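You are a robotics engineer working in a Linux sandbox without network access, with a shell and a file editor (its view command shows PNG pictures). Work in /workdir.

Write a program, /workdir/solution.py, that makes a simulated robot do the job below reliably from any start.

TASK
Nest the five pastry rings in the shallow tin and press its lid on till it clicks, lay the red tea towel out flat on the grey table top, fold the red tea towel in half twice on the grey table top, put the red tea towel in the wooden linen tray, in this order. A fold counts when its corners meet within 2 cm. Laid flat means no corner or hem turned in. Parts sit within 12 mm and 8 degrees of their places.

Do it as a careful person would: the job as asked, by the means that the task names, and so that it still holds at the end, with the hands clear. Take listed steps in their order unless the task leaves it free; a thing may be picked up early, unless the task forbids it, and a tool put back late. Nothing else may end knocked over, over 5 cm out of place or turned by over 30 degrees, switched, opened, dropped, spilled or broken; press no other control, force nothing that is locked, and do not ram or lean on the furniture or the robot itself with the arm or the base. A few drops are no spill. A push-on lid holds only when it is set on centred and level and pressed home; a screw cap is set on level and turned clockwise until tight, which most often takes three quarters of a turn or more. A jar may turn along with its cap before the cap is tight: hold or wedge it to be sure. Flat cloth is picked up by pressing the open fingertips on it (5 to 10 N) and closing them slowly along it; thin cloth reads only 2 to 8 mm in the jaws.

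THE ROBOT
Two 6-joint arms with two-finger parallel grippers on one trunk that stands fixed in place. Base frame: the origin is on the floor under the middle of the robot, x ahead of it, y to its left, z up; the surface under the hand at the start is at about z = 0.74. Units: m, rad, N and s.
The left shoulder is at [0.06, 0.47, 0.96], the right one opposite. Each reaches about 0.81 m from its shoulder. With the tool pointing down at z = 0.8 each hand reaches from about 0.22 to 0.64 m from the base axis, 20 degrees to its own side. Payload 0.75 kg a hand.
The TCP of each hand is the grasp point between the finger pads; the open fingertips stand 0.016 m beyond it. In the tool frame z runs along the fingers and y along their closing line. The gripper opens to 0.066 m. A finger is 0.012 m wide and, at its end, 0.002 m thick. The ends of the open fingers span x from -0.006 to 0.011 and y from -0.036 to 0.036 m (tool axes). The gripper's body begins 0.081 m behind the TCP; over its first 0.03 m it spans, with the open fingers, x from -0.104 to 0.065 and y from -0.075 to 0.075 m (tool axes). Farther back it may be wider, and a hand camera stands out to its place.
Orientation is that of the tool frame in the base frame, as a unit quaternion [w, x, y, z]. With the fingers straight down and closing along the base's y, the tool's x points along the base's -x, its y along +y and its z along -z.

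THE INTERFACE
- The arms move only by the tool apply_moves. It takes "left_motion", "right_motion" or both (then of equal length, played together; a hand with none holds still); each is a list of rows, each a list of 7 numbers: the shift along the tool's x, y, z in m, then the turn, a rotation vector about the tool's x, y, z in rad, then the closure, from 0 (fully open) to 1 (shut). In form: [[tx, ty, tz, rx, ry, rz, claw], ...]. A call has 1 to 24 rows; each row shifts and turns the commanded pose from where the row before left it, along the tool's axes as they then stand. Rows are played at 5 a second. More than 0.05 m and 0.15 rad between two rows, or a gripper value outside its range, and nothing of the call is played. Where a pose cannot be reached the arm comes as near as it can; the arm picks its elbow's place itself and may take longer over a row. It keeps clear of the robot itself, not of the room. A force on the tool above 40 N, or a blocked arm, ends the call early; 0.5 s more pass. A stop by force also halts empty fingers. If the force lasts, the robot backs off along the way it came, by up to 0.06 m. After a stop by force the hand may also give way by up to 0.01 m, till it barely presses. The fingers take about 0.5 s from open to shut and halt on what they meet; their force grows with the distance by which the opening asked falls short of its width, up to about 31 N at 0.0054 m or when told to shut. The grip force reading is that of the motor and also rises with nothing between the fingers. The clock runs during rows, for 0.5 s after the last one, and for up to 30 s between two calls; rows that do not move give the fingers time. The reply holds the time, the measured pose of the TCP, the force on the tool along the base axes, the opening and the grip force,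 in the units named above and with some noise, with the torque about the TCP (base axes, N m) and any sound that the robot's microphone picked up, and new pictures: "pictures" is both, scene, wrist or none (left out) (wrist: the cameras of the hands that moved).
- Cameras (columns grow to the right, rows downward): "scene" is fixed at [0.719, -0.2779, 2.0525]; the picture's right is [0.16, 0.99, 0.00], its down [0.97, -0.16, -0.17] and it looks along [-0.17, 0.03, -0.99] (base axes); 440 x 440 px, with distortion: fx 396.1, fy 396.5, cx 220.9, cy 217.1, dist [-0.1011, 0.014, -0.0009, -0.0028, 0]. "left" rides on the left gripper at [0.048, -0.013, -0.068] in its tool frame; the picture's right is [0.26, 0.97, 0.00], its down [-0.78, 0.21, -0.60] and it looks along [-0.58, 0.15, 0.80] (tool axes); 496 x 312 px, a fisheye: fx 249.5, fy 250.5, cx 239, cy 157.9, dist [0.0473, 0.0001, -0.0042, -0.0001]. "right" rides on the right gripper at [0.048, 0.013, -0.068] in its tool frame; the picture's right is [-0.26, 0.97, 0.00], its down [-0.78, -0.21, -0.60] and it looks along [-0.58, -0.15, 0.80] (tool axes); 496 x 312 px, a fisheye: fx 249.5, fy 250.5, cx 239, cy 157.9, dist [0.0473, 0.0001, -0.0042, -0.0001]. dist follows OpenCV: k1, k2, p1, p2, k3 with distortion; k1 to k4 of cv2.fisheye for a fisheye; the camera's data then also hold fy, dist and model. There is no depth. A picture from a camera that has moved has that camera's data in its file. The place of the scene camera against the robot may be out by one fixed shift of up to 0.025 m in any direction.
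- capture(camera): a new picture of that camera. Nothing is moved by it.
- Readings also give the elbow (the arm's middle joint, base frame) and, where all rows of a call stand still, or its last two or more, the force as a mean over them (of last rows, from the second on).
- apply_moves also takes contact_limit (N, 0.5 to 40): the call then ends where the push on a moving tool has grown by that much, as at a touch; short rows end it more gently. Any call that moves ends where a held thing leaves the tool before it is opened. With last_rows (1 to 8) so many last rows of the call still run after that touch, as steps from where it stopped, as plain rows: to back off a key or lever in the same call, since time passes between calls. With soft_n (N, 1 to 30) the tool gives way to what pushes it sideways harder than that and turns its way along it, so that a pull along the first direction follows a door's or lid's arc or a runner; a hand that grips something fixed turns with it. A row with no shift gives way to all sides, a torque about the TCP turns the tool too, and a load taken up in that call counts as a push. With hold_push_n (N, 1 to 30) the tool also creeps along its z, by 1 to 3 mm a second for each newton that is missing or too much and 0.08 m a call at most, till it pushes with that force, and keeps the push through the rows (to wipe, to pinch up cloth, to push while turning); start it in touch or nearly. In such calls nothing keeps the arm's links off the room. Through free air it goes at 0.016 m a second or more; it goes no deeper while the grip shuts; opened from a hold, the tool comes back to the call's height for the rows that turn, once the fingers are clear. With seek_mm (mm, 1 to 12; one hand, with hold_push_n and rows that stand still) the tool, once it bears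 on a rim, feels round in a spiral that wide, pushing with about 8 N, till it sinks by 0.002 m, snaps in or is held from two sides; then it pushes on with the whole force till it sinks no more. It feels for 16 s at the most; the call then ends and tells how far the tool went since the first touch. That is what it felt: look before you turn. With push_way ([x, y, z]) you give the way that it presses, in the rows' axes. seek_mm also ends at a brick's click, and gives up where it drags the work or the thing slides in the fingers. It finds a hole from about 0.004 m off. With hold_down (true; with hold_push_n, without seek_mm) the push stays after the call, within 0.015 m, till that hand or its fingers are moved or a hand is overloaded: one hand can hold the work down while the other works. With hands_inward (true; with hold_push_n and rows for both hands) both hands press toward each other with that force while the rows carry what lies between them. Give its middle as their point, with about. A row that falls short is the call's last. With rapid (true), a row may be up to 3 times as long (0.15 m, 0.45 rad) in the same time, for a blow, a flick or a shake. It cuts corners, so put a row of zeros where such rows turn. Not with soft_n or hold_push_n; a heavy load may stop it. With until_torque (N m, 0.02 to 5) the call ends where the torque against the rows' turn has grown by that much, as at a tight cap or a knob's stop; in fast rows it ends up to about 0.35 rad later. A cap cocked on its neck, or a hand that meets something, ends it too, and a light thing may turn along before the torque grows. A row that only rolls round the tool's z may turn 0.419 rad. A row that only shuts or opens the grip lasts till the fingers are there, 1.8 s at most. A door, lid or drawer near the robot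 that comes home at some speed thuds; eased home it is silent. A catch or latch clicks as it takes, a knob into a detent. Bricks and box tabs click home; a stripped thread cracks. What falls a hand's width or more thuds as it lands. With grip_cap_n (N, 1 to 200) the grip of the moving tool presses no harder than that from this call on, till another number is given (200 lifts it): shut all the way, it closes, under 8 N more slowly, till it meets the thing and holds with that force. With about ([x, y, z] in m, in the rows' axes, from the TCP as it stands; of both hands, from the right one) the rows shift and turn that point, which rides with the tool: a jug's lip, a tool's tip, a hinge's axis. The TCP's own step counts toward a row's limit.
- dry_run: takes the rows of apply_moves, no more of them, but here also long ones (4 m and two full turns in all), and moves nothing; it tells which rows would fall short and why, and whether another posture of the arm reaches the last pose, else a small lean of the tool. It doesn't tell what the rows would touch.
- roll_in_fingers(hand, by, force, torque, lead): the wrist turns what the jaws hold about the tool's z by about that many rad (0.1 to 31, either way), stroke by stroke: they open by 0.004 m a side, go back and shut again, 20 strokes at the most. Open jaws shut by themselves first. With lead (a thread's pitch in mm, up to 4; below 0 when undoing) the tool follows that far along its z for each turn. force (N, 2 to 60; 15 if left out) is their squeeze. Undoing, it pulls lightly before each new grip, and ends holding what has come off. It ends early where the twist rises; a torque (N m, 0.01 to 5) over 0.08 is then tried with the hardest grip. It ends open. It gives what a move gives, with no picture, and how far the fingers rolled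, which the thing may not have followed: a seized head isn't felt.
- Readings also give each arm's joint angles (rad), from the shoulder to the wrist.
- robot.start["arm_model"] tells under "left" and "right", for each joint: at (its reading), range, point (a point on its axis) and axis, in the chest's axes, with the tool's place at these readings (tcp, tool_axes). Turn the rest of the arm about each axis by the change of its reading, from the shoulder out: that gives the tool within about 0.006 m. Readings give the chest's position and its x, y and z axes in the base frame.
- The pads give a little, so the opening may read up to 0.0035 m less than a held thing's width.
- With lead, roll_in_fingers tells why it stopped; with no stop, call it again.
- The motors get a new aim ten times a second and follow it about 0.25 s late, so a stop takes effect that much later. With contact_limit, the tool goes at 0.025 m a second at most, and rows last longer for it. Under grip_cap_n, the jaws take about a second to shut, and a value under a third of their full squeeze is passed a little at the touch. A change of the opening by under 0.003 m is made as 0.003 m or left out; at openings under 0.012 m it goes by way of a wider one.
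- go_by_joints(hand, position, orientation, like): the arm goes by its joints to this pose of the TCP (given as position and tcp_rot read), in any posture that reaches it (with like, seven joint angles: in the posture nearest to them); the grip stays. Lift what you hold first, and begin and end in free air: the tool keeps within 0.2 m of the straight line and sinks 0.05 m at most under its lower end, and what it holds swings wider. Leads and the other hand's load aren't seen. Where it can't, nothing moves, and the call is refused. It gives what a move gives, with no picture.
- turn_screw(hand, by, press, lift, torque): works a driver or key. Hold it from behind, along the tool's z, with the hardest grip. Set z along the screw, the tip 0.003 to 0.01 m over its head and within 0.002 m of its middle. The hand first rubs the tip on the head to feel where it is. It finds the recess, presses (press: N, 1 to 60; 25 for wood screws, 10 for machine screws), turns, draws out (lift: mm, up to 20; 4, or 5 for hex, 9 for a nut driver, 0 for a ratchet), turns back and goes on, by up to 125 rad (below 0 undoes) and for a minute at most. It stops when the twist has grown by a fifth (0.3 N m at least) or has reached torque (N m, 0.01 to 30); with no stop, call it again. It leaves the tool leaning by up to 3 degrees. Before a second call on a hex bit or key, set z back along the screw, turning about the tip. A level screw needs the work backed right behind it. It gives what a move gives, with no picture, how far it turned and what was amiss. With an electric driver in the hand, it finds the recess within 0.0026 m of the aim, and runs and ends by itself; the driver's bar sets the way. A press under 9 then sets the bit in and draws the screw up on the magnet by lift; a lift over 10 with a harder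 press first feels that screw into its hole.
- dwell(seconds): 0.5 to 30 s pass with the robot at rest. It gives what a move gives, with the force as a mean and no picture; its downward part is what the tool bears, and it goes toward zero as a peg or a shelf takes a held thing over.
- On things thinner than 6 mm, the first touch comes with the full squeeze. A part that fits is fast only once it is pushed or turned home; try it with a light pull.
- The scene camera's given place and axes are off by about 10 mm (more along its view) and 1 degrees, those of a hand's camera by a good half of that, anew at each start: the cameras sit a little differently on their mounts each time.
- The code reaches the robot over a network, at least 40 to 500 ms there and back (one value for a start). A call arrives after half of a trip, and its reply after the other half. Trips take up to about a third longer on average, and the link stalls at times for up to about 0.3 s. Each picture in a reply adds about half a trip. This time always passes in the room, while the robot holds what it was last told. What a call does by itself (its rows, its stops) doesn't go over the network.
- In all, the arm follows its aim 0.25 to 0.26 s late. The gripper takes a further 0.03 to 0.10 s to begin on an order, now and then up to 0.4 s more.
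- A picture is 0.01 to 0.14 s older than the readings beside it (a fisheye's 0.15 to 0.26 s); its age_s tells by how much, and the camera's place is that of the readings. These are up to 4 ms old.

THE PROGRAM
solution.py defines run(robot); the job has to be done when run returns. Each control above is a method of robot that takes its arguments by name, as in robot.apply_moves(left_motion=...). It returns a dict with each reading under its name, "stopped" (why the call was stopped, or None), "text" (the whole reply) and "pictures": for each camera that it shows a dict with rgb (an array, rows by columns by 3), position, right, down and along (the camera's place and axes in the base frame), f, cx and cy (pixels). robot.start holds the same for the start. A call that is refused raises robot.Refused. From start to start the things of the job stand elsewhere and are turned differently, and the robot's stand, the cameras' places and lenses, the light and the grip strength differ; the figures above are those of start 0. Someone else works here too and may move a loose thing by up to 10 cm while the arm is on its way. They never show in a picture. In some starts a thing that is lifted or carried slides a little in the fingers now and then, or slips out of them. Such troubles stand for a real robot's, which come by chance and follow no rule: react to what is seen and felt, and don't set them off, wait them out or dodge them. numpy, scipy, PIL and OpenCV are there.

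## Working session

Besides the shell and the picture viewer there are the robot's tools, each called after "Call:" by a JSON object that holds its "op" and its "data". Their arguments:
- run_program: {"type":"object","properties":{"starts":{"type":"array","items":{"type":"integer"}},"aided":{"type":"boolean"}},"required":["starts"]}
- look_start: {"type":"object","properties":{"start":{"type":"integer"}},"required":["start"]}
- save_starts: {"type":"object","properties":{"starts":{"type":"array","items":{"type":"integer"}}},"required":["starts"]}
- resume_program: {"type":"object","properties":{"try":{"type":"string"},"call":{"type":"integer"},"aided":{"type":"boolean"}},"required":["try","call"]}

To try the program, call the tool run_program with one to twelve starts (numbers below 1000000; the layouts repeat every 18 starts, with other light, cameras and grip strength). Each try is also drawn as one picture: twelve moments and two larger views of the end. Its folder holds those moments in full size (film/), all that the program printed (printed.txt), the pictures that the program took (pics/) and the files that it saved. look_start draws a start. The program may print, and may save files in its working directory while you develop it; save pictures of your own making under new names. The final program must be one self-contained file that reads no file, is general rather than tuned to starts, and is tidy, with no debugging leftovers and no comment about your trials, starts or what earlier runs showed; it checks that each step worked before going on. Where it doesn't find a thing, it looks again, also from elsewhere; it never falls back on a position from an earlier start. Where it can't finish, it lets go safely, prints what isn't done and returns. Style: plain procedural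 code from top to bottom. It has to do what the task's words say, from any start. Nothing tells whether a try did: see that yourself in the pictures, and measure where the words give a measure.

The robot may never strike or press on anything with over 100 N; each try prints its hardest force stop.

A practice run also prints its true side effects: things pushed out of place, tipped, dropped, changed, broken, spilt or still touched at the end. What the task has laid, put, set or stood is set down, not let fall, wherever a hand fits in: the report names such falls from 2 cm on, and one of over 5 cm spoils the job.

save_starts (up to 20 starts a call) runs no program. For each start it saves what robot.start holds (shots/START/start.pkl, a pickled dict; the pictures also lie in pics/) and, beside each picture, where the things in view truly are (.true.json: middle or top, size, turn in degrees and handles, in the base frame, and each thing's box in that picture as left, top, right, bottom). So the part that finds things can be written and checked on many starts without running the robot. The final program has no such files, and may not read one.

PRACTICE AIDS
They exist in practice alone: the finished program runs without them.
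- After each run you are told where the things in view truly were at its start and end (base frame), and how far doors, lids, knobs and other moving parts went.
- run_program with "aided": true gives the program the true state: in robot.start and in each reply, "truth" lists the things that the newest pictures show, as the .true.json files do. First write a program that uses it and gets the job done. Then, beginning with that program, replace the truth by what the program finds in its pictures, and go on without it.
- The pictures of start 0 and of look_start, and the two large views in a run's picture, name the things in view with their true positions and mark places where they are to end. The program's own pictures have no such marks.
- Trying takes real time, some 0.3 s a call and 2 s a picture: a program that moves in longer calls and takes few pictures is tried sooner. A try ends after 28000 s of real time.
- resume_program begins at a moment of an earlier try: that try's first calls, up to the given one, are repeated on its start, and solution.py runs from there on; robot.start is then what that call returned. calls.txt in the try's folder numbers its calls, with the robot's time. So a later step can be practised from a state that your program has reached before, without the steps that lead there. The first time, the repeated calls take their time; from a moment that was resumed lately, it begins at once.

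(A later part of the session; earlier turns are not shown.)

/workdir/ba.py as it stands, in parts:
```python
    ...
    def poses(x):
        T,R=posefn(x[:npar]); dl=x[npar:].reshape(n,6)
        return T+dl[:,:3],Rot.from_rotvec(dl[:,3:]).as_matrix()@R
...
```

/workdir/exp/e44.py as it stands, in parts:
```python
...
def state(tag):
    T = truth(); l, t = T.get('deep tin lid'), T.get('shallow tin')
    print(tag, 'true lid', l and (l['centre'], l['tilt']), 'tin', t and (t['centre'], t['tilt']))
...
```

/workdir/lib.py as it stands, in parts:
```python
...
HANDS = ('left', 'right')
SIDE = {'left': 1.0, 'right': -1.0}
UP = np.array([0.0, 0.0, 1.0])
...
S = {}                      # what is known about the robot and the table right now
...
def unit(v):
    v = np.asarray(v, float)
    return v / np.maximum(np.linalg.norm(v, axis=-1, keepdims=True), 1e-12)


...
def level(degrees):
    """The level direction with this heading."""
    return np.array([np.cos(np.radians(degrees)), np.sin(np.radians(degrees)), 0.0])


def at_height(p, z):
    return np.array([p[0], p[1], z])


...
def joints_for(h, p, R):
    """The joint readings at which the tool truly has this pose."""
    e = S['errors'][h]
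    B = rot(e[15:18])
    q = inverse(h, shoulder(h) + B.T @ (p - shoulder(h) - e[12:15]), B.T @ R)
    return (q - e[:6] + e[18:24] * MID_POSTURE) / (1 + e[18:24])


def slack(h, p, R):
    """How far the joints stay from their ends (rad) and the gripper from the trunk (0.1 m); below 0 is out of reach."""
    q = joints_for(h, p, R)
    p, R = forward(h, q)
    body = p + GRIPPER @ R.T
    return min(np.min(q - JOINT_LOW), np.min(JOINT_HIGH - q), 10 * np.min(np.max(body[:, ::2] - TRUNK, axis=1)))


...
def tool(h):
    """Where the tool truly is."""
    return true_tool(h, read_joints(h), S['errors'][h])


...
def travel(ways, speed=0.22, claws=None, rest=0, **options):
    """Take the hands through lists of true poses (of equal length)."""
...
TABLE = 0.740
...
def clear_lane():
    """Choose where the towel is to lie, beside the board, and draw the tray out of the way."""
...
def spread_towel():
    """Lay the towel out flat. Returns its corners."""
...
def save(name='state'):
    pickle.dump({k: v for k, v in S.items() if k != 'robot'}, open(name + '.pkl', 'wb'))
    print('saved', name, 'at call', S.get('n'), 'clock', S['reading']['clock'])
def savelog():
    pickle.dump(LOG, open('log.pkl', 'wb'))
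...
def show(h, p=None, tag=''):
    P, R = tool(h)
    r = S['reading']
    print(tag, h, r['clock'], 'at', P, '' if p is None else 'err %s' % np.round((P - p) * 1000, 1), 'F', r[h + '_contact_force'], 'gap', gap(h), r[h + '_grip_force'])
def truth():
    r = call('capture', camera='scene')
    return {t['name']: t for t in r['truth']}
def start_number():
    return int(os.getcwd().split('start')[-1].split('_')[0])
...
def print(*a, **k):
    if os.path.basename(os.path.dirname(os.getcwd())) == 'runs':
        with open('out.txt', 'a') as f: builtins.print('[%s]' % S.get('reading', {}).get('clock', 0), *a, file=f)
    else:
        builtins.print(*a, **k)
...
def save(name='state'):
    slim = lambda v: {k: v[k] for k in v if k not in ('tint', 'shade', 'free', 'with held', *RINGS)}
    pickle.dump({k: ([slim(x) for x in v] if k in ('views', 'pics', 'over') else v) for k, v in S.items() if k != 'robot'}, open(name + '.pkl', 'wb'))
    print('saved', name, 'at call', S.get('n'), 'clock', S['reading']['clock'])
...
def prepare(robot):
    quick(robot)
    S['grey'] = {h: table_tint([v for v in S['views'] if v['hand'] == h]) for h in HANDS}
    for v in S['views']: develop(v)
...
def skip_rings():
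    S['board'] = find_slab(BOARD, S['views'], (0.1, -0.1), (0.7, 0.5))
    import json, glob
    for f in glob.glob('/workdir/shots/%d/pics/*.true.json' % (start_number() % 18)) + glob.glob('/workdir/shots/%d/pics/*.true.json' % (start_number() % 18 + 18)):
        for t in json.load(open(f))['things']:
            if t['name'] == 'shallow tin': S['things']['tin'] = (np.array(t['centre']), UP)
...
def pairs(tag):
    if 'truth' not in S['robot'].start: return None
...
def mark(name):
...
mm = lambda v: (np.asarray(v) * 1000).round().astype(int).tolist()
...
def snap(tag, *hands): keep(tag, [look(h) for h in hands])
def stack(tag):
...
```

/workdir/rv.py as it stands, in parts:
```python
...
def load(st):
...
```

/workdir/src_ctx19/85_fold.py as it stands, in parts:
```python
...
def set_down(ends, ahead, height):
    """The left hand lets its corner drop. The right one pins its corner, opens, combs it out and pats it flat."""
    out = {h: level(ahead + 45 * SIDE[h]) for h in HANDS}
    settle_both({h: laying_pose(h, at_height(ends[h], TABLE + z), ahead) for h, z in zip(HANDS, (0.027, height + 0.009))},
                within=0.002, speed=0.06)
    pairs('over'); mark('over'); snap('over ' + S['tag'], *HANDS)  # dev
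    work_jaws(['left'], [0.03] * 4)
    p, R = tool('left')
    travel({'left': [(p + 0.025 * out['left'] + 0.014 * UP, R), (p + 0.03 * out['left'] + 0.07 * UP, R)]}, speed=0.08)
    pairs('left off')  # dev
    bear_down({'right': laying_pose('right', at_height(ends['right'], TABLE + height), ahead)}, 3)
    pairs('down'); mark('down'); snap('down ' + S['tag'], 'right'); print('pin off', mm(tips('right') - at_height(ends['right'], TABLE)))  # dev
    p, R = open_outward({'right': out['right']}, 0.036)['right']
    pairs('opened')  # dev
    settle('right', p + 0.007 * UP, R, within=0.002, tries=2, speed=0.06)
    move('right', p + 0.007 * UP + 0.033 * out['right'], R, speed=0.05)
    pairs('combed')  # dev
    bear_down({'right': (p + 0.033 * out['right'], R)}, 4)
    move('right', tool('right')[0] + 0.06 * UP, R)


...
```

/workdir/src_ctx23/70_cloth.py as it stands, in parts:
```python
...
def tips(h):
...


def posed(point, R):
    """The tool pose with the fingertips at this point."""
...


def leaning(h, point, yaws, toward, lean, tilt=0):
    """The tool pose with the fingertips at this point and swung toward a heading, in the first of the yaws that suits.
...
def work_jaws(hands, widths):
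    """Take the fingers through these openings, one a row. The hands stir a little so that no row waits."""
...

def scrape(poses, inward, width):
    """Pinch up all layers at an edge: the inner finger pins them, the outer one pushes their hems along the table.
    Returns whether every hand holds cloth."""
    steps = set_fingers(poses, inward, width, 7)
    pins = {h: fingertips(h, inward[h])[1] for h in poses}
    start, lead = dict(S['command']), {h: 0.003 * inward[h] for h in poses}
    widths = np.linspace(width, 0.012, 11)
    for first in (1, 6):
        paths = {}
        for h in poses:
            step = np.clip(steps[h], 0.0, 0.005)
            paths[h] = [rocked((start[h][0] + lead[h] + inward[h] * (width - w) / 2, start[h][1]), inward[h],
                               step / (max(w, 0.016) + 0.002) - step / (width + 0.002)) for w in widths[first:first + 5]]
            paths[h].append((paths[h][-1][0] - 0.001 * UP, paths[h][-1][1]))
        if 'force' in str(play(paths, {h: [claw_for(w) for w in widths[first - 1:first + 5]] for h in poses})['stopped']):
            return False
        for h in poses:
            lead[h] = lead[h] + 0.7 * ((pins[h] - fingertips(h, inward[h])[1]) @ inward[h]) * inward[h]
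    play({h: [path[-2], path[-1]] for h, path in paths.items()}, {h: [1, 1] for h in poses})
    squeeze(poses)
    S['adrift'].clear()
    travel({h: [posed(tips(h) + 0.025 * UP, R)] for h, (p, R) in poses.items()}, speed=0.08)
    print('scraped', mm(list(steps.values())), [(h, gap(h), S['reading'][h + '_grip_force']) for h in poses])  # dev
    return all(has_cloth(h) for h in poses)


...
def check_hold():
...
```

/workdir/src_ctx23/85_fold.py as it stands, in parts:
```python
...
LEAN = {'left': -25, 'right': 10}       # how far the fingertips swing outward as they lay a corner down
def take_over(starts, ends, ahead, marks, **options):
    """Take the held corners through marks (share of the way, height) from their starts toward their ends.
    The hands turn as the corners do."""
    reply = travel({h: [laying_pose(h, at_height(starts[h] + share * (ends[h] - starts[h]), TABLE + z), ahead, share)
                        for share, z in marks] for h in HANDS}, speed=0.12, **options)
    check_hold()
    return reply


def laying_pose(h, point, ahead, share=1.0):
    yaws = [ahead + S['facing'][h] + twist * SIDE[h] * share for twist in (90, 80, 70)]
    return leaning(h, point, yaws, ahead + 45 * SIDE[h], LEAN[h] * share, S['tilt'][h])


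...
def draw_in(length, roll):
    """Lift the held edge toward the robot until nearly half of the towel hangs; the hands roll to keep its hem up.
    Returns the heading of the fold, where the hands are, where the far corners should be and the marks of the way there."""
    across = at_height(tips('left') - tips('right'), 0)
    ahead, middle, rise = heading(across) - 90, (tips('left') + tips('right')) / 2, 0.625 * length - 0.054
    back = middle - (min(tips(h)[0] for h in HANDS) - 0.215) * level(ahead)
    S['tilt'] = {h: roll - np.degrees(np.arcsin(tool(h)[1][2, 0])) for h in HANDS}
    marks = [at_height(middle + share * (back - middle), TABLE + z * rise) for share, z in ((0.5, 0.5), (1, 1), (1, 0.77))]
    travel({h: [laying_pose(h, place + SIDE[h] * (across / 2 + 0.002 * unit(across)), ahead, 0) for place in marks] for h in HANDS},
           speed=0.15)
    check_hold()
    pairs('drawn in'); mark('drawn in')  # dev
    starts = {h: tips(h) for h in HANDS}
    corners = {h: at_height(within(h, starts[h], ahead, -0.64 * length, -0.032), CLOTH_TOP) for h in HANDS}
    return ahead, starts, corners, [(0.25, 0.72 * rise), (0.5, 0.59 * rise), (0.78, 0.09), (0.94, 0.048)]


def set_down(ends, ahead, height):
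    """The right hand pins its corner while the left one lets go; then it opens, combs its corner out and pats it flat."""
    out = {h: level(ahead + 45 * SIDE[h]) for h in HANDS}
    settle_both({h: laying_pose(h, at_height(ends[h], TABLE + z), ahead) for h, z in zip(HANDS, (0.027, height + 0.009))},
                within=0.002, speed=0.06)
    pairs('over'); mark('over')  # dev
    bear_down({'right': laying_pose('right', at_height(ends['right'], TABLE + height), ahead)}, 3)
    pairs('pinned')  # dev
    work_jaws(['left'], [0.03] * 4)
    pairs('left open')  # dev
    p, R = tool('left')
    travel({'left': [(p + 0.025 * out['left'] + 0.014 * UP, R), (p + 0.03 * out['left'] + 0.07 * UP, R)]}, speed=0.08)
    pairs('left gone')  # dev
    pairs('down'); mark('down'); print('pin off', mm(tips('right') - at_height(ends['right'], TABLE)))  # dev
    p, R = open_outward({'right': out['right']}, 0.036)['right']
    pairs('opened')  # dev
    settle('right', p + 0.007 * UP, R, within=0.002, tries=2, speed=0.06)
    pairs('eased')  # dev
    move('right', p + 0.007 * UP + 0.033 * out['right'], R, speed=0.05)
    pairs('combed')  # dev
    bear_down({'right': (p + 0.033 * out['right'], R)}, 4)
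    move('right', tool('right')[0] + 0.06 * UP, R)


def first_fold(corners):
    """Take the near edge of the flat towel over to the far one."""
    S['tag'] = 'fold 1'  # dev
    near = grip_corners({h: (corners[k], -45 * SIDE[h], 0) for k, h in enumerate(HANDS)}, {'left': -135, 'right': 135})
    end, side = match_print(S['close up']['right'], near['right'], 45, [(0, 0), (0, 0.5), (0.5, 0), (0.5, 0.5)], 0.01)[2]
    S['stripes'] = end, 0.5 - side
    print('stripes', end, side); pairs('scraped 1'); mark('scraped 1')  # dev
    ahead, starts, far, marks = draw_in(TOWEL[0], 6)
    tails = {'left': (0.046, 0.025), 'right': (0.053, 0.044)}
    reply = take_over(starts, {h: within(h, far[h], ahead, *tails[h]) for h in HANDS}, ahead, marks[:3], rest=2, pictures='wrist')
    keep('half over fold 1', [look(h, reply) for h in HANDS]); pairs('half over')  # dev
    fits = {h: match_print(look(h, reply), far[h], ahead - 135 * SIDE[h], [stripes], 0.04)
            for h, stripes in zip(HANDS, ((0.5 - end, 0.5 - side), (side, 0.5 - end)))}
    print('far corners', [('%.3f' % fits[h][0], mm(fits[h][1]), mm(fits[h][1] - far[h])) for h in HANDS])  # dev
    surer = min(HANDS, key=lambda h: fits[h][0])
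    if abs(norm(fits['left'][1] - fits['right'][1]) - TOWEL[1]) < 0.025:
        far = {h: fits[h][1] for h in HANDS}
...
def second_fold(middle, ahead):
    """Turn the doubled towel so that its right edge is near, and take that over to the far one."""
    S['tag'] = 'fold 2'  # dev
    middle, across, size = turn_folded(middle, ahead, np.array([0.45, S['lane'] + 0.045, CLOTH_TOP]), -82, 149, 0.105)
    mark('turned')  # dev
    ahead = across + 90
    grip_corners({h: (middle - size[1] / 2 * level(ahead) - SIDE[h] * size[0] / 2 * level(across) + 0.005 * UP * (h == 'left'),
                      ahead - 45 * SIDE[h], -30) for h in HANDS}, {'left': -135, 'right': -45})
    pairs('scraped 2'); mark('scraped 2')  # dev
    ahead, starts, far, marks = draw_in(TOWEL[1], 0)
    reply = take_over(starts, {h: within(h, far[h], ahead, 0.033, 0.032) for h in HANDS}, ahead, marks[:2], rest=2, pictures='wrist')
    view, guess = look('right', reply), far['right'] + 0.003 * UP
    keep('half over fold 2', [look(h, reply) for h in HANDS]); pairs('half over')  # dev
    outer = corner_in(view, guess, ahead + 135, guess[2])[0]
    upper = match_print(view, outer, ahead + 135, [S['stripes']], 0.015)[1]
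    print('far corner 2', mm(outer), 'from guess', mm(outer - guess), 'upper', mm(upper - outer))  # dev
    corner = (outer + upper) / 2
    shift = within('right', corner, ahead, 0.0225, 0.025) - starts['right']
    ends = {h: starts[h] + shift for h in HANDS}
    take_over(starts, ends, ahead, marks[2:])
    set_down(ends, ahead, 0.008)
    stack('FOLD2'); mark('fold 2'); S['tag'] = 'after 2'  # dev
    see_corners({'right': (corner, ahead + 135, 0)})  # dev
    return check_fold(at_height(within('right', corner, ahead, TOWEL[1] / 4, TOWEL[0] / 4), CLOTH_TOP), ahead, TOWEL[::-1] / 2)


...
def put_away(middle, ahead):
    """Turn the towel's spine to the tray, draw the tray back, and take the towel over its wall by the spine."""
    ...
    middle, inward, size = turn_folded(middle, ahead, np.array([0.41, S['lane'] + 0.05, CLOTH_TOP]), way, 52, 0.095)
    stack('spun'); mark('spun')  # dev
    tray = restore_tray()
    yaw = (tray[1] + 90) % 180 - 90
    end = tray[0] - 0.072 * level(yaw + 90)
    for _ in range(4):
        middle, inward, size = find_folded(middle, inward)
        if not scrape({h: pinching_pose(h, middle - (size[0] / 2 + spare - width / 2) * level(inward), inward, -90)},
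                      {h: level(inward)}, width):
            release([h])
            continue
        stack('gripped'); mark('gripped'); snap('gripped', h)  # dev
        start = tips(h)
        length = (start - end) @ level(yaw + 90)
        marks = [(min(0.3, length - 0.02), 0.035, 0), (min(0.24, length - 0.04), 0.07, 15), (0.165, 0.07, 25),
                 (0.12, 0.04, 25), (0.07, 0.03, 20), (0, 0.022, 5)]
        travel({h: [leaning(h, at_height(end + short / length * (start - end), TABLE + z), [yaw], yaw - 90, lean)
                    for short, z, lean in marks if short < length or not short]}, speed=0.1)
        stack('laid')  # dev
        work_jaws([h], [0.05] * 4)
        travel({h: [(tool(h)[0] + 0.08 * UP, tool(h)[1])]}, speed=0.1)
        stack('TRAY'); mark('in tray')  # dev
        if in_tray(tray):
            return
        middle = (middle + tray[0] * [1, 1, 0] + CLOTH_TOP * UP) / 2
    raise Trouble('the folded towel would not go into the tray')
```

```bash
cd /workdir; python3 - <<'EOF'
import re
p='src/85_fold.py'; s=open(p).read()
s=s.replace('''    reply = travel({h: [laying_pose(h, at_height(starts[h] + share * (ends[h] - starts[h]), TABLE + z), ahead, share)
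                        for share, z in marks] for h in HANDS}, speed=0.12, **options)
''','''    reply = travel({h: [laying_pose(h, at_height(starts[h] + share * (ends[h] - starts[h]), TABLE + z), ahead, turned(share), share)
                        for share, z in marks] for h in HANDS}, speed=0.12, **options)
''')
s=s.replace('''def laying_pose(h, point, ahead, share=1.0):
    yaws = [ahead + S['facing'][h] + twist * SIDE[h] * share for twist in (90, 80, 70)]
    return leaning(h, point, yaws, ahead + 45 * SIDE[h], LEAN[h] * share, S['tilt'][h])
''','''def turned(share): return 0.5 + 0.5 * share if S['tag'] == 'fold 1' and S['variant'] else max(0.5, share)  # dev


def laying_pose(h, point, ahead, turned=1.0, leant=1.0):
    """The pose of a hand that holds a corner here, with these shares of its last turn and lean."""
    yaws = [ahead + S['facing'][h] + twist * SIDE[h] * turned for twist in (90, 80, 70)]
    return leaning(h, point, yaws, ahead + 45 * SIDE[h], LEAN[h] * leant, S['tilt'][h])
''')
s=s.replace('''    marks = [at_height(middle + share * (back - middle), TABLE + z * rise) for share, z in ((0.5, 0.5), (1, 1), (1, 0.77))]
    travel({h: [laying_pose(h, place + SIDE[h] * (across / 2 + 0.002 * unit(across)), ahead, 0) for place in marks] for h in HANDS},
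           speed=0.15)
    check_hold()
    pairs('drawn in'); mark('drawn in')  # dev
''','''    marks = [(at_height(middle + share * (back - middle), TABLE + z * rise), share / 2) for share, z in ((0.5, 0.5), (1, 1), (1, 0.77))]
    travel({h: [laying_pose(h, place + SIDE[h] * (across / 2 + 0.002 * unit(across)), ahead, turned, 0) for place, turned in marks]
            for h in HANDS}, speed=0.15)
    check_hold()
    pairs('drawn in'); mark('drawn in'); snap('drawn in ' + S['tag'], *HANDS)  # dev
''')
s=s.replace("    pairs('over'); mark('over')  # dev","    pairs('over'); mark('over'); snap('over ' + S['tag'], *HANDS)  # dev")
s=s.replace("'right': (0.053, 0.044)","'right': (0.051, 0.044)")
s=s.replace('''    take_over(starts, ends, ahead, marks[2:])
    set_down(ends, ahead, 0.008)
''','''    take_over(starts, ends, ahead, marks[2:3]); pairs('nearly over'); snap('nearly over fold 2', 'right')  # dev
    take_over(starts, ends, ahead, marks[3:])
    pairs('hover'); snap('hover fold 2', 'right')  # dev
    set_down(ends, ahead, 0.008)
''')
old=s[s.index("        marks = [(min(0.3, length - 0.02)"):s.index("        stack('TRAY')")]
new='''        marks = [(length, start[2] - TABLE + 0.008, 45), (min(0.3, length - 0.02), 0.035, 45), (min(0.24, length - 0.04), 0.07, 45),
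                 (0.165, 0.07, 45), (0.12, 0.05, 45), (0.07, 0.046, 45), (0, 0.032, 45)]
        pose = lambda short, z, lean: leaning(h, at_height(end + short / length * (start - end), TABLE + z), [yaw], yaw - 90, lean)
        travel({h: [pose(*mark_) for mark_ in marks[:3]]}, speed=0.1); stack('at wall'); snap('at wall', h)  # dev
        travel({h: [pose(*mark_) for mark_ in marks[3:]]}, speed=0.1)
        stack('laid'); snap('laid', h); show(h, tag='laid')  # dev
        if S['variant']: travel({h: [pose(0.008, 0.02, 10)]}, speed=0.1); stack('upright')  # dev
        else: travel({h: [pose(0.002, 0.022, 45)]}, speed=0.1); stack('upright')  # dev
        work_jaws([h], [0.05 if S['variant'] else 0.025] * 4)
        travel({h: [(tool(h)[0] + 0.01 * UP + (0 if S['variant'] else 0.02) * level(yaw - 90), tool(h)[1]), (tool(h)[0] + 0.08 * UP + (0 if S['variant'] else 0.03) * level(yaw - 90), tool(h)[1])]}, speed=0.1)
'''
s=s.replace(old,new)
open(p,'w').write(s)
p='src/70_cloth.py'; s=open(p).read()
s=s.replace('''    S['adrift'].clear()
    travel({h: [posed(tips(h) + 0.025 * UP, R)] for h, (p, R) in poses.items()}, speed=0.08)
''','''    S['adrift'].clear()
    if rise:
        travel({h: [posed(tips(h) + rise * UP, R)] for h, (p, R) in poses.items()}, speed=0.08)
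''').replace("def scrape(poses, inward, width):","def scrape(poses, inward, width, rise=0.025):")
open(p,'w').write(s)
p='src/85_fold.py'; s=open(p).read()
s=s.replace("{h: level(inward)}, width):","{h: level(inward)}, width, 0):")
open(p,'w').write(s)
EOF
cat > exp/e77.py <<'EOF'
_jaws = jaws
def ring_jaws(widths, rows=3, **options):
    snap('jaws', 'left'); show('left', tag='jaws'); print({t['name']: (t['centre'], t['tilt']) for t in truth().values() if 'red pastry' in t['name']}, mm(tips('left')), tool('left')[1].round(2).tolist())
    return _jaws(widths, rows, **options)
_run = run
def run(robot):
    global jaws
    if start_number() == 73:
        S['limit'] = 200; S['variant'] = 0; S['pics'] = []; jaws = ring_jaws
        try: _run(robot)
        except Exception: print('Error', traceback.format_exc()[-500:])
        save(); savelog(); return
    prepare(robot); S['limit'] = 600; S['variant'] = start_number() % 2; S['pics'] = []
    try:
        skip_rings(); S['views'] = []; clear_lane()
        corners = spread_towel(); mark('flat')
        put_away(*second_fold(*first_fold(corners)))
        print('DONE')
    except Exception:
        print('Error', traceback.format_exc()[-500:])
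    save(); savelog()
EOF
./build.sh exp/e77.py; cat > t186.py <<'EOF'
from lib import *
import pickle
st=pickle.load(open('runs/130_start46/state.pkl','rb')); S.update(st)
for y in (-0.1,-0.2,-0.3,-0.4,-0.5,-0.6,-0.68):
  for x in (0.36,0.45):
    for yaw in (-10,10):
        p,R=leaning('right',np.array([x,y,0.78]),[yaw],yaw-90,45)
        print(x,y,yaw,'slack %.2f'%slack('right',p,R),'z',R[:,2].round(2),joints_for('right',p,R).round(2))
for h,f in (('left',-135),('right',135),('left',-135),('right',-45)):
    S['facing']={h:f}; S['tilt']={h:0}
    for z in (0.127,0.265):
      for y in (-0.08,-0.2):
        p,R=laying_pose(h,np.array([0.215,y+0.14*SIDE[h],TABLE+z]),0,0.5,0); print(h,f,z,y,'slack %.2f'%slack(h,p,R),R[:,2].round(2))
EOF
python3 t186.py
```

```text
0.36 -0.1 -10 slack 0.13 z [ 0.46 -0.67 -0.58] [ 1.17  1.06  1.02 -0.67  1.68  1.38]
0.36 -0.1 10 slack 0.13 z [ 0.29 -0.66 -0.7 ] [ 1.1   1.06  0.93 -0.5   1.72  1.07]
0.45 -0.1 -10 slack 0.03 z [ 0.61 -0.62 -0.5 ] [ 1.06  1.16  0.88 -0.89  1.58  1.27]
0.45 -0.1 10 slack 0.16 z [ 0.6  -0.52 -0.61] [ 1.04  1.04  1.05 -0.82  1.41  1.1 ]
0.36 -0.2 -10 slack 0.26 z [-0.12 -0.7  -0.71] [ 0.87  0.94  1.18 -0.26  1.74  1.25]
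0.36 -0.2 10 slack 0.35 z [ 0.12 -0.7  -0.71] [ 0.96  0.85  1.38 -0.42  1.55  1.09]
0.45 -0.2 -10 slack 0.15 z [ 0.14 -0.72 -0.68] [ 0.83  1.04  0.98 -0.53  1.68  1.14]
0.45 -0.2 10 slack 0.17 z [ 0.12 -0.7  -0.71] [ 0.82  1.03  0.99 -0.5   1.66  0.89]
0.36 -0.3 -10 slack 0.46 z [-0.12 -0.7  -0.71] [ 0.74  0.73  1.62 -0.34  1.48  1.24]
0.36 -0.3 10 slack 0.54 z [ 0.12 -0.7  -0.71] [ 0.83  0.65  1.79 -0.52  1.32  1.13]
0.45 -0.3 -10 slack 0.28 z [-0.12 -0.7  -0.71] [ 0.62  0.92  1.22 -0.42  1.63  1.06]
0.45 -0.3 10 slack 0.39 z [ 0.12 -0.7  -0.71] [ 0.69  0.8   1.47 -0.58  1.39  0.94]
0.36 -0.4 -10 slack 0.60 z [-0.12 -0.7  -0.71] [ 0.56  0.6   1.91 -0.48  1.29  1.21]
0.36 -0.4 10 slack 0.68 z [ 0.12 -0.7  -0.71] [ 0.64  0.52  2.09 -0.68  1.12  1.15]
0.45 -0.4 -10 slack 0.43 z [-0.12 -0.7  -0.71] [ 0.45  0.77  1.54 -0.52  1.41  1.04]
0.45 -0.4 10 slack 0.53 z [ 0.12 -0.7  -0.71] [ 0.51  0.66  1.77 -0.7   1.19  0.96]
0.36 -0.5 -10 slack 0.68 z [-0.12 -0.7  -0.71] [ 0.32  0.51  2.1  -0.66  1.12  1.17]
0.36 -0.5 10 slack 0.70 z [ 0.12 -0.7  -0.71] [ 0.38  0.43  2.29 -0.92  0.95  1.17]
0.45 -0.5 -10 slack 0.52 z [-0.12 -0.7  -0.71] [ 0.25  0.68  1.73 -0.65  1.25  0.98]
0.45 -0.5 10 slack 0.62 z [ 0.12 -0.7  -0.71] [ 0.29  0.58  1.96 -0.87  1.02  0.94]
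0.36 -0.6 -10 slack 0.72 z [-0.12 -0.7  -0.71] [ 0.03  0.48  2.18 -0.88  0.98  1.1 ]
0.36 -0.6 10 slack 0.56 z [ 0.12 -0.7  -0.71] [ 0.04  0.4   2.39 -1.23  0.81  1.16]
0.45 -0.6 -10 slack 0.55 z [-0.12 -0.7  -0.71] [ 0.02  0.65  1.8  -0.79  1.11  0.9 ]
0.45 -0.6 10 slack 0.62 z [ 0.12 -0.7  -0.71] [ 0.03  0.54  2.03 -1.07  0.87  0.9 ]
0.36 -0.68 -10 slack 0.64 z [-0.12 -0.7  -0.71] [-0.21  0.49  2.16 -1.04  0.89  1.02]
0.36 -0.68 10 slack 0.46 z [ 0.12 -0.7  -0.71] [-0.24  0.41  2.36 -1.46  0.71  1.13]
0.45 -0.68 -10 slack 0.54 z [-0.12 -0.7  -0.71] [-0.17  0.65  1.79 -0.89  1.01  0.81]
0.45 -0.68 10 slack 0.51 z [ 0.12 -0.7  -0.71] [-0.19  0.55  2.02 -1.2   0.76  0.83]
left -135 0.127 -0.08 slack 0.52 [ 0.  0. -1.]
left -135 0.127 -0.2 slack 0.39 [ 0.  0. -1.]
left -135 0.265 -0.08 slack 0.61 [ 0.  0. -1.]
left -135 0.265 -0.2 slack 0.30 [ 0.   -0.09 -1.  ]
right 135 0.127 -0.08 slack 0.55 [ 0.  0. -1.]
right 135 0.127 -0.2 slack 0.47 [ 0.  0. -1.]
right 135 0.265 -0.08 slack 0.73 [ 0.  0. -1.]
right 135 0.265 -0.2 slack 0.68 [ 0.  0. -1.]
left -135 0.127 -0.08 slack 0.52 [ 0.  0. -1.]
left -135 0.127 -0.2 slack 0.39 [ 0.  0. -1.]
left -135 0.265 -0.08 slack 0.61 [ 0.  0. -1.]
left -135 0.265 -0.2 slack 0.30 [ 0.   -0.09 -1.  ]
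right -45 0.127 -0.08 slack 0.22 [ 0.  0. -1.]
right -45 0.127 -0.2 slack 0.45 [ 0.  0. -1.]
right -45 0.265 -0.08 slack 0.22 [ 0.  0. -1.]
right -45 0.265 -0.2 slack 0.54 [ 0.  0. -1.]
```

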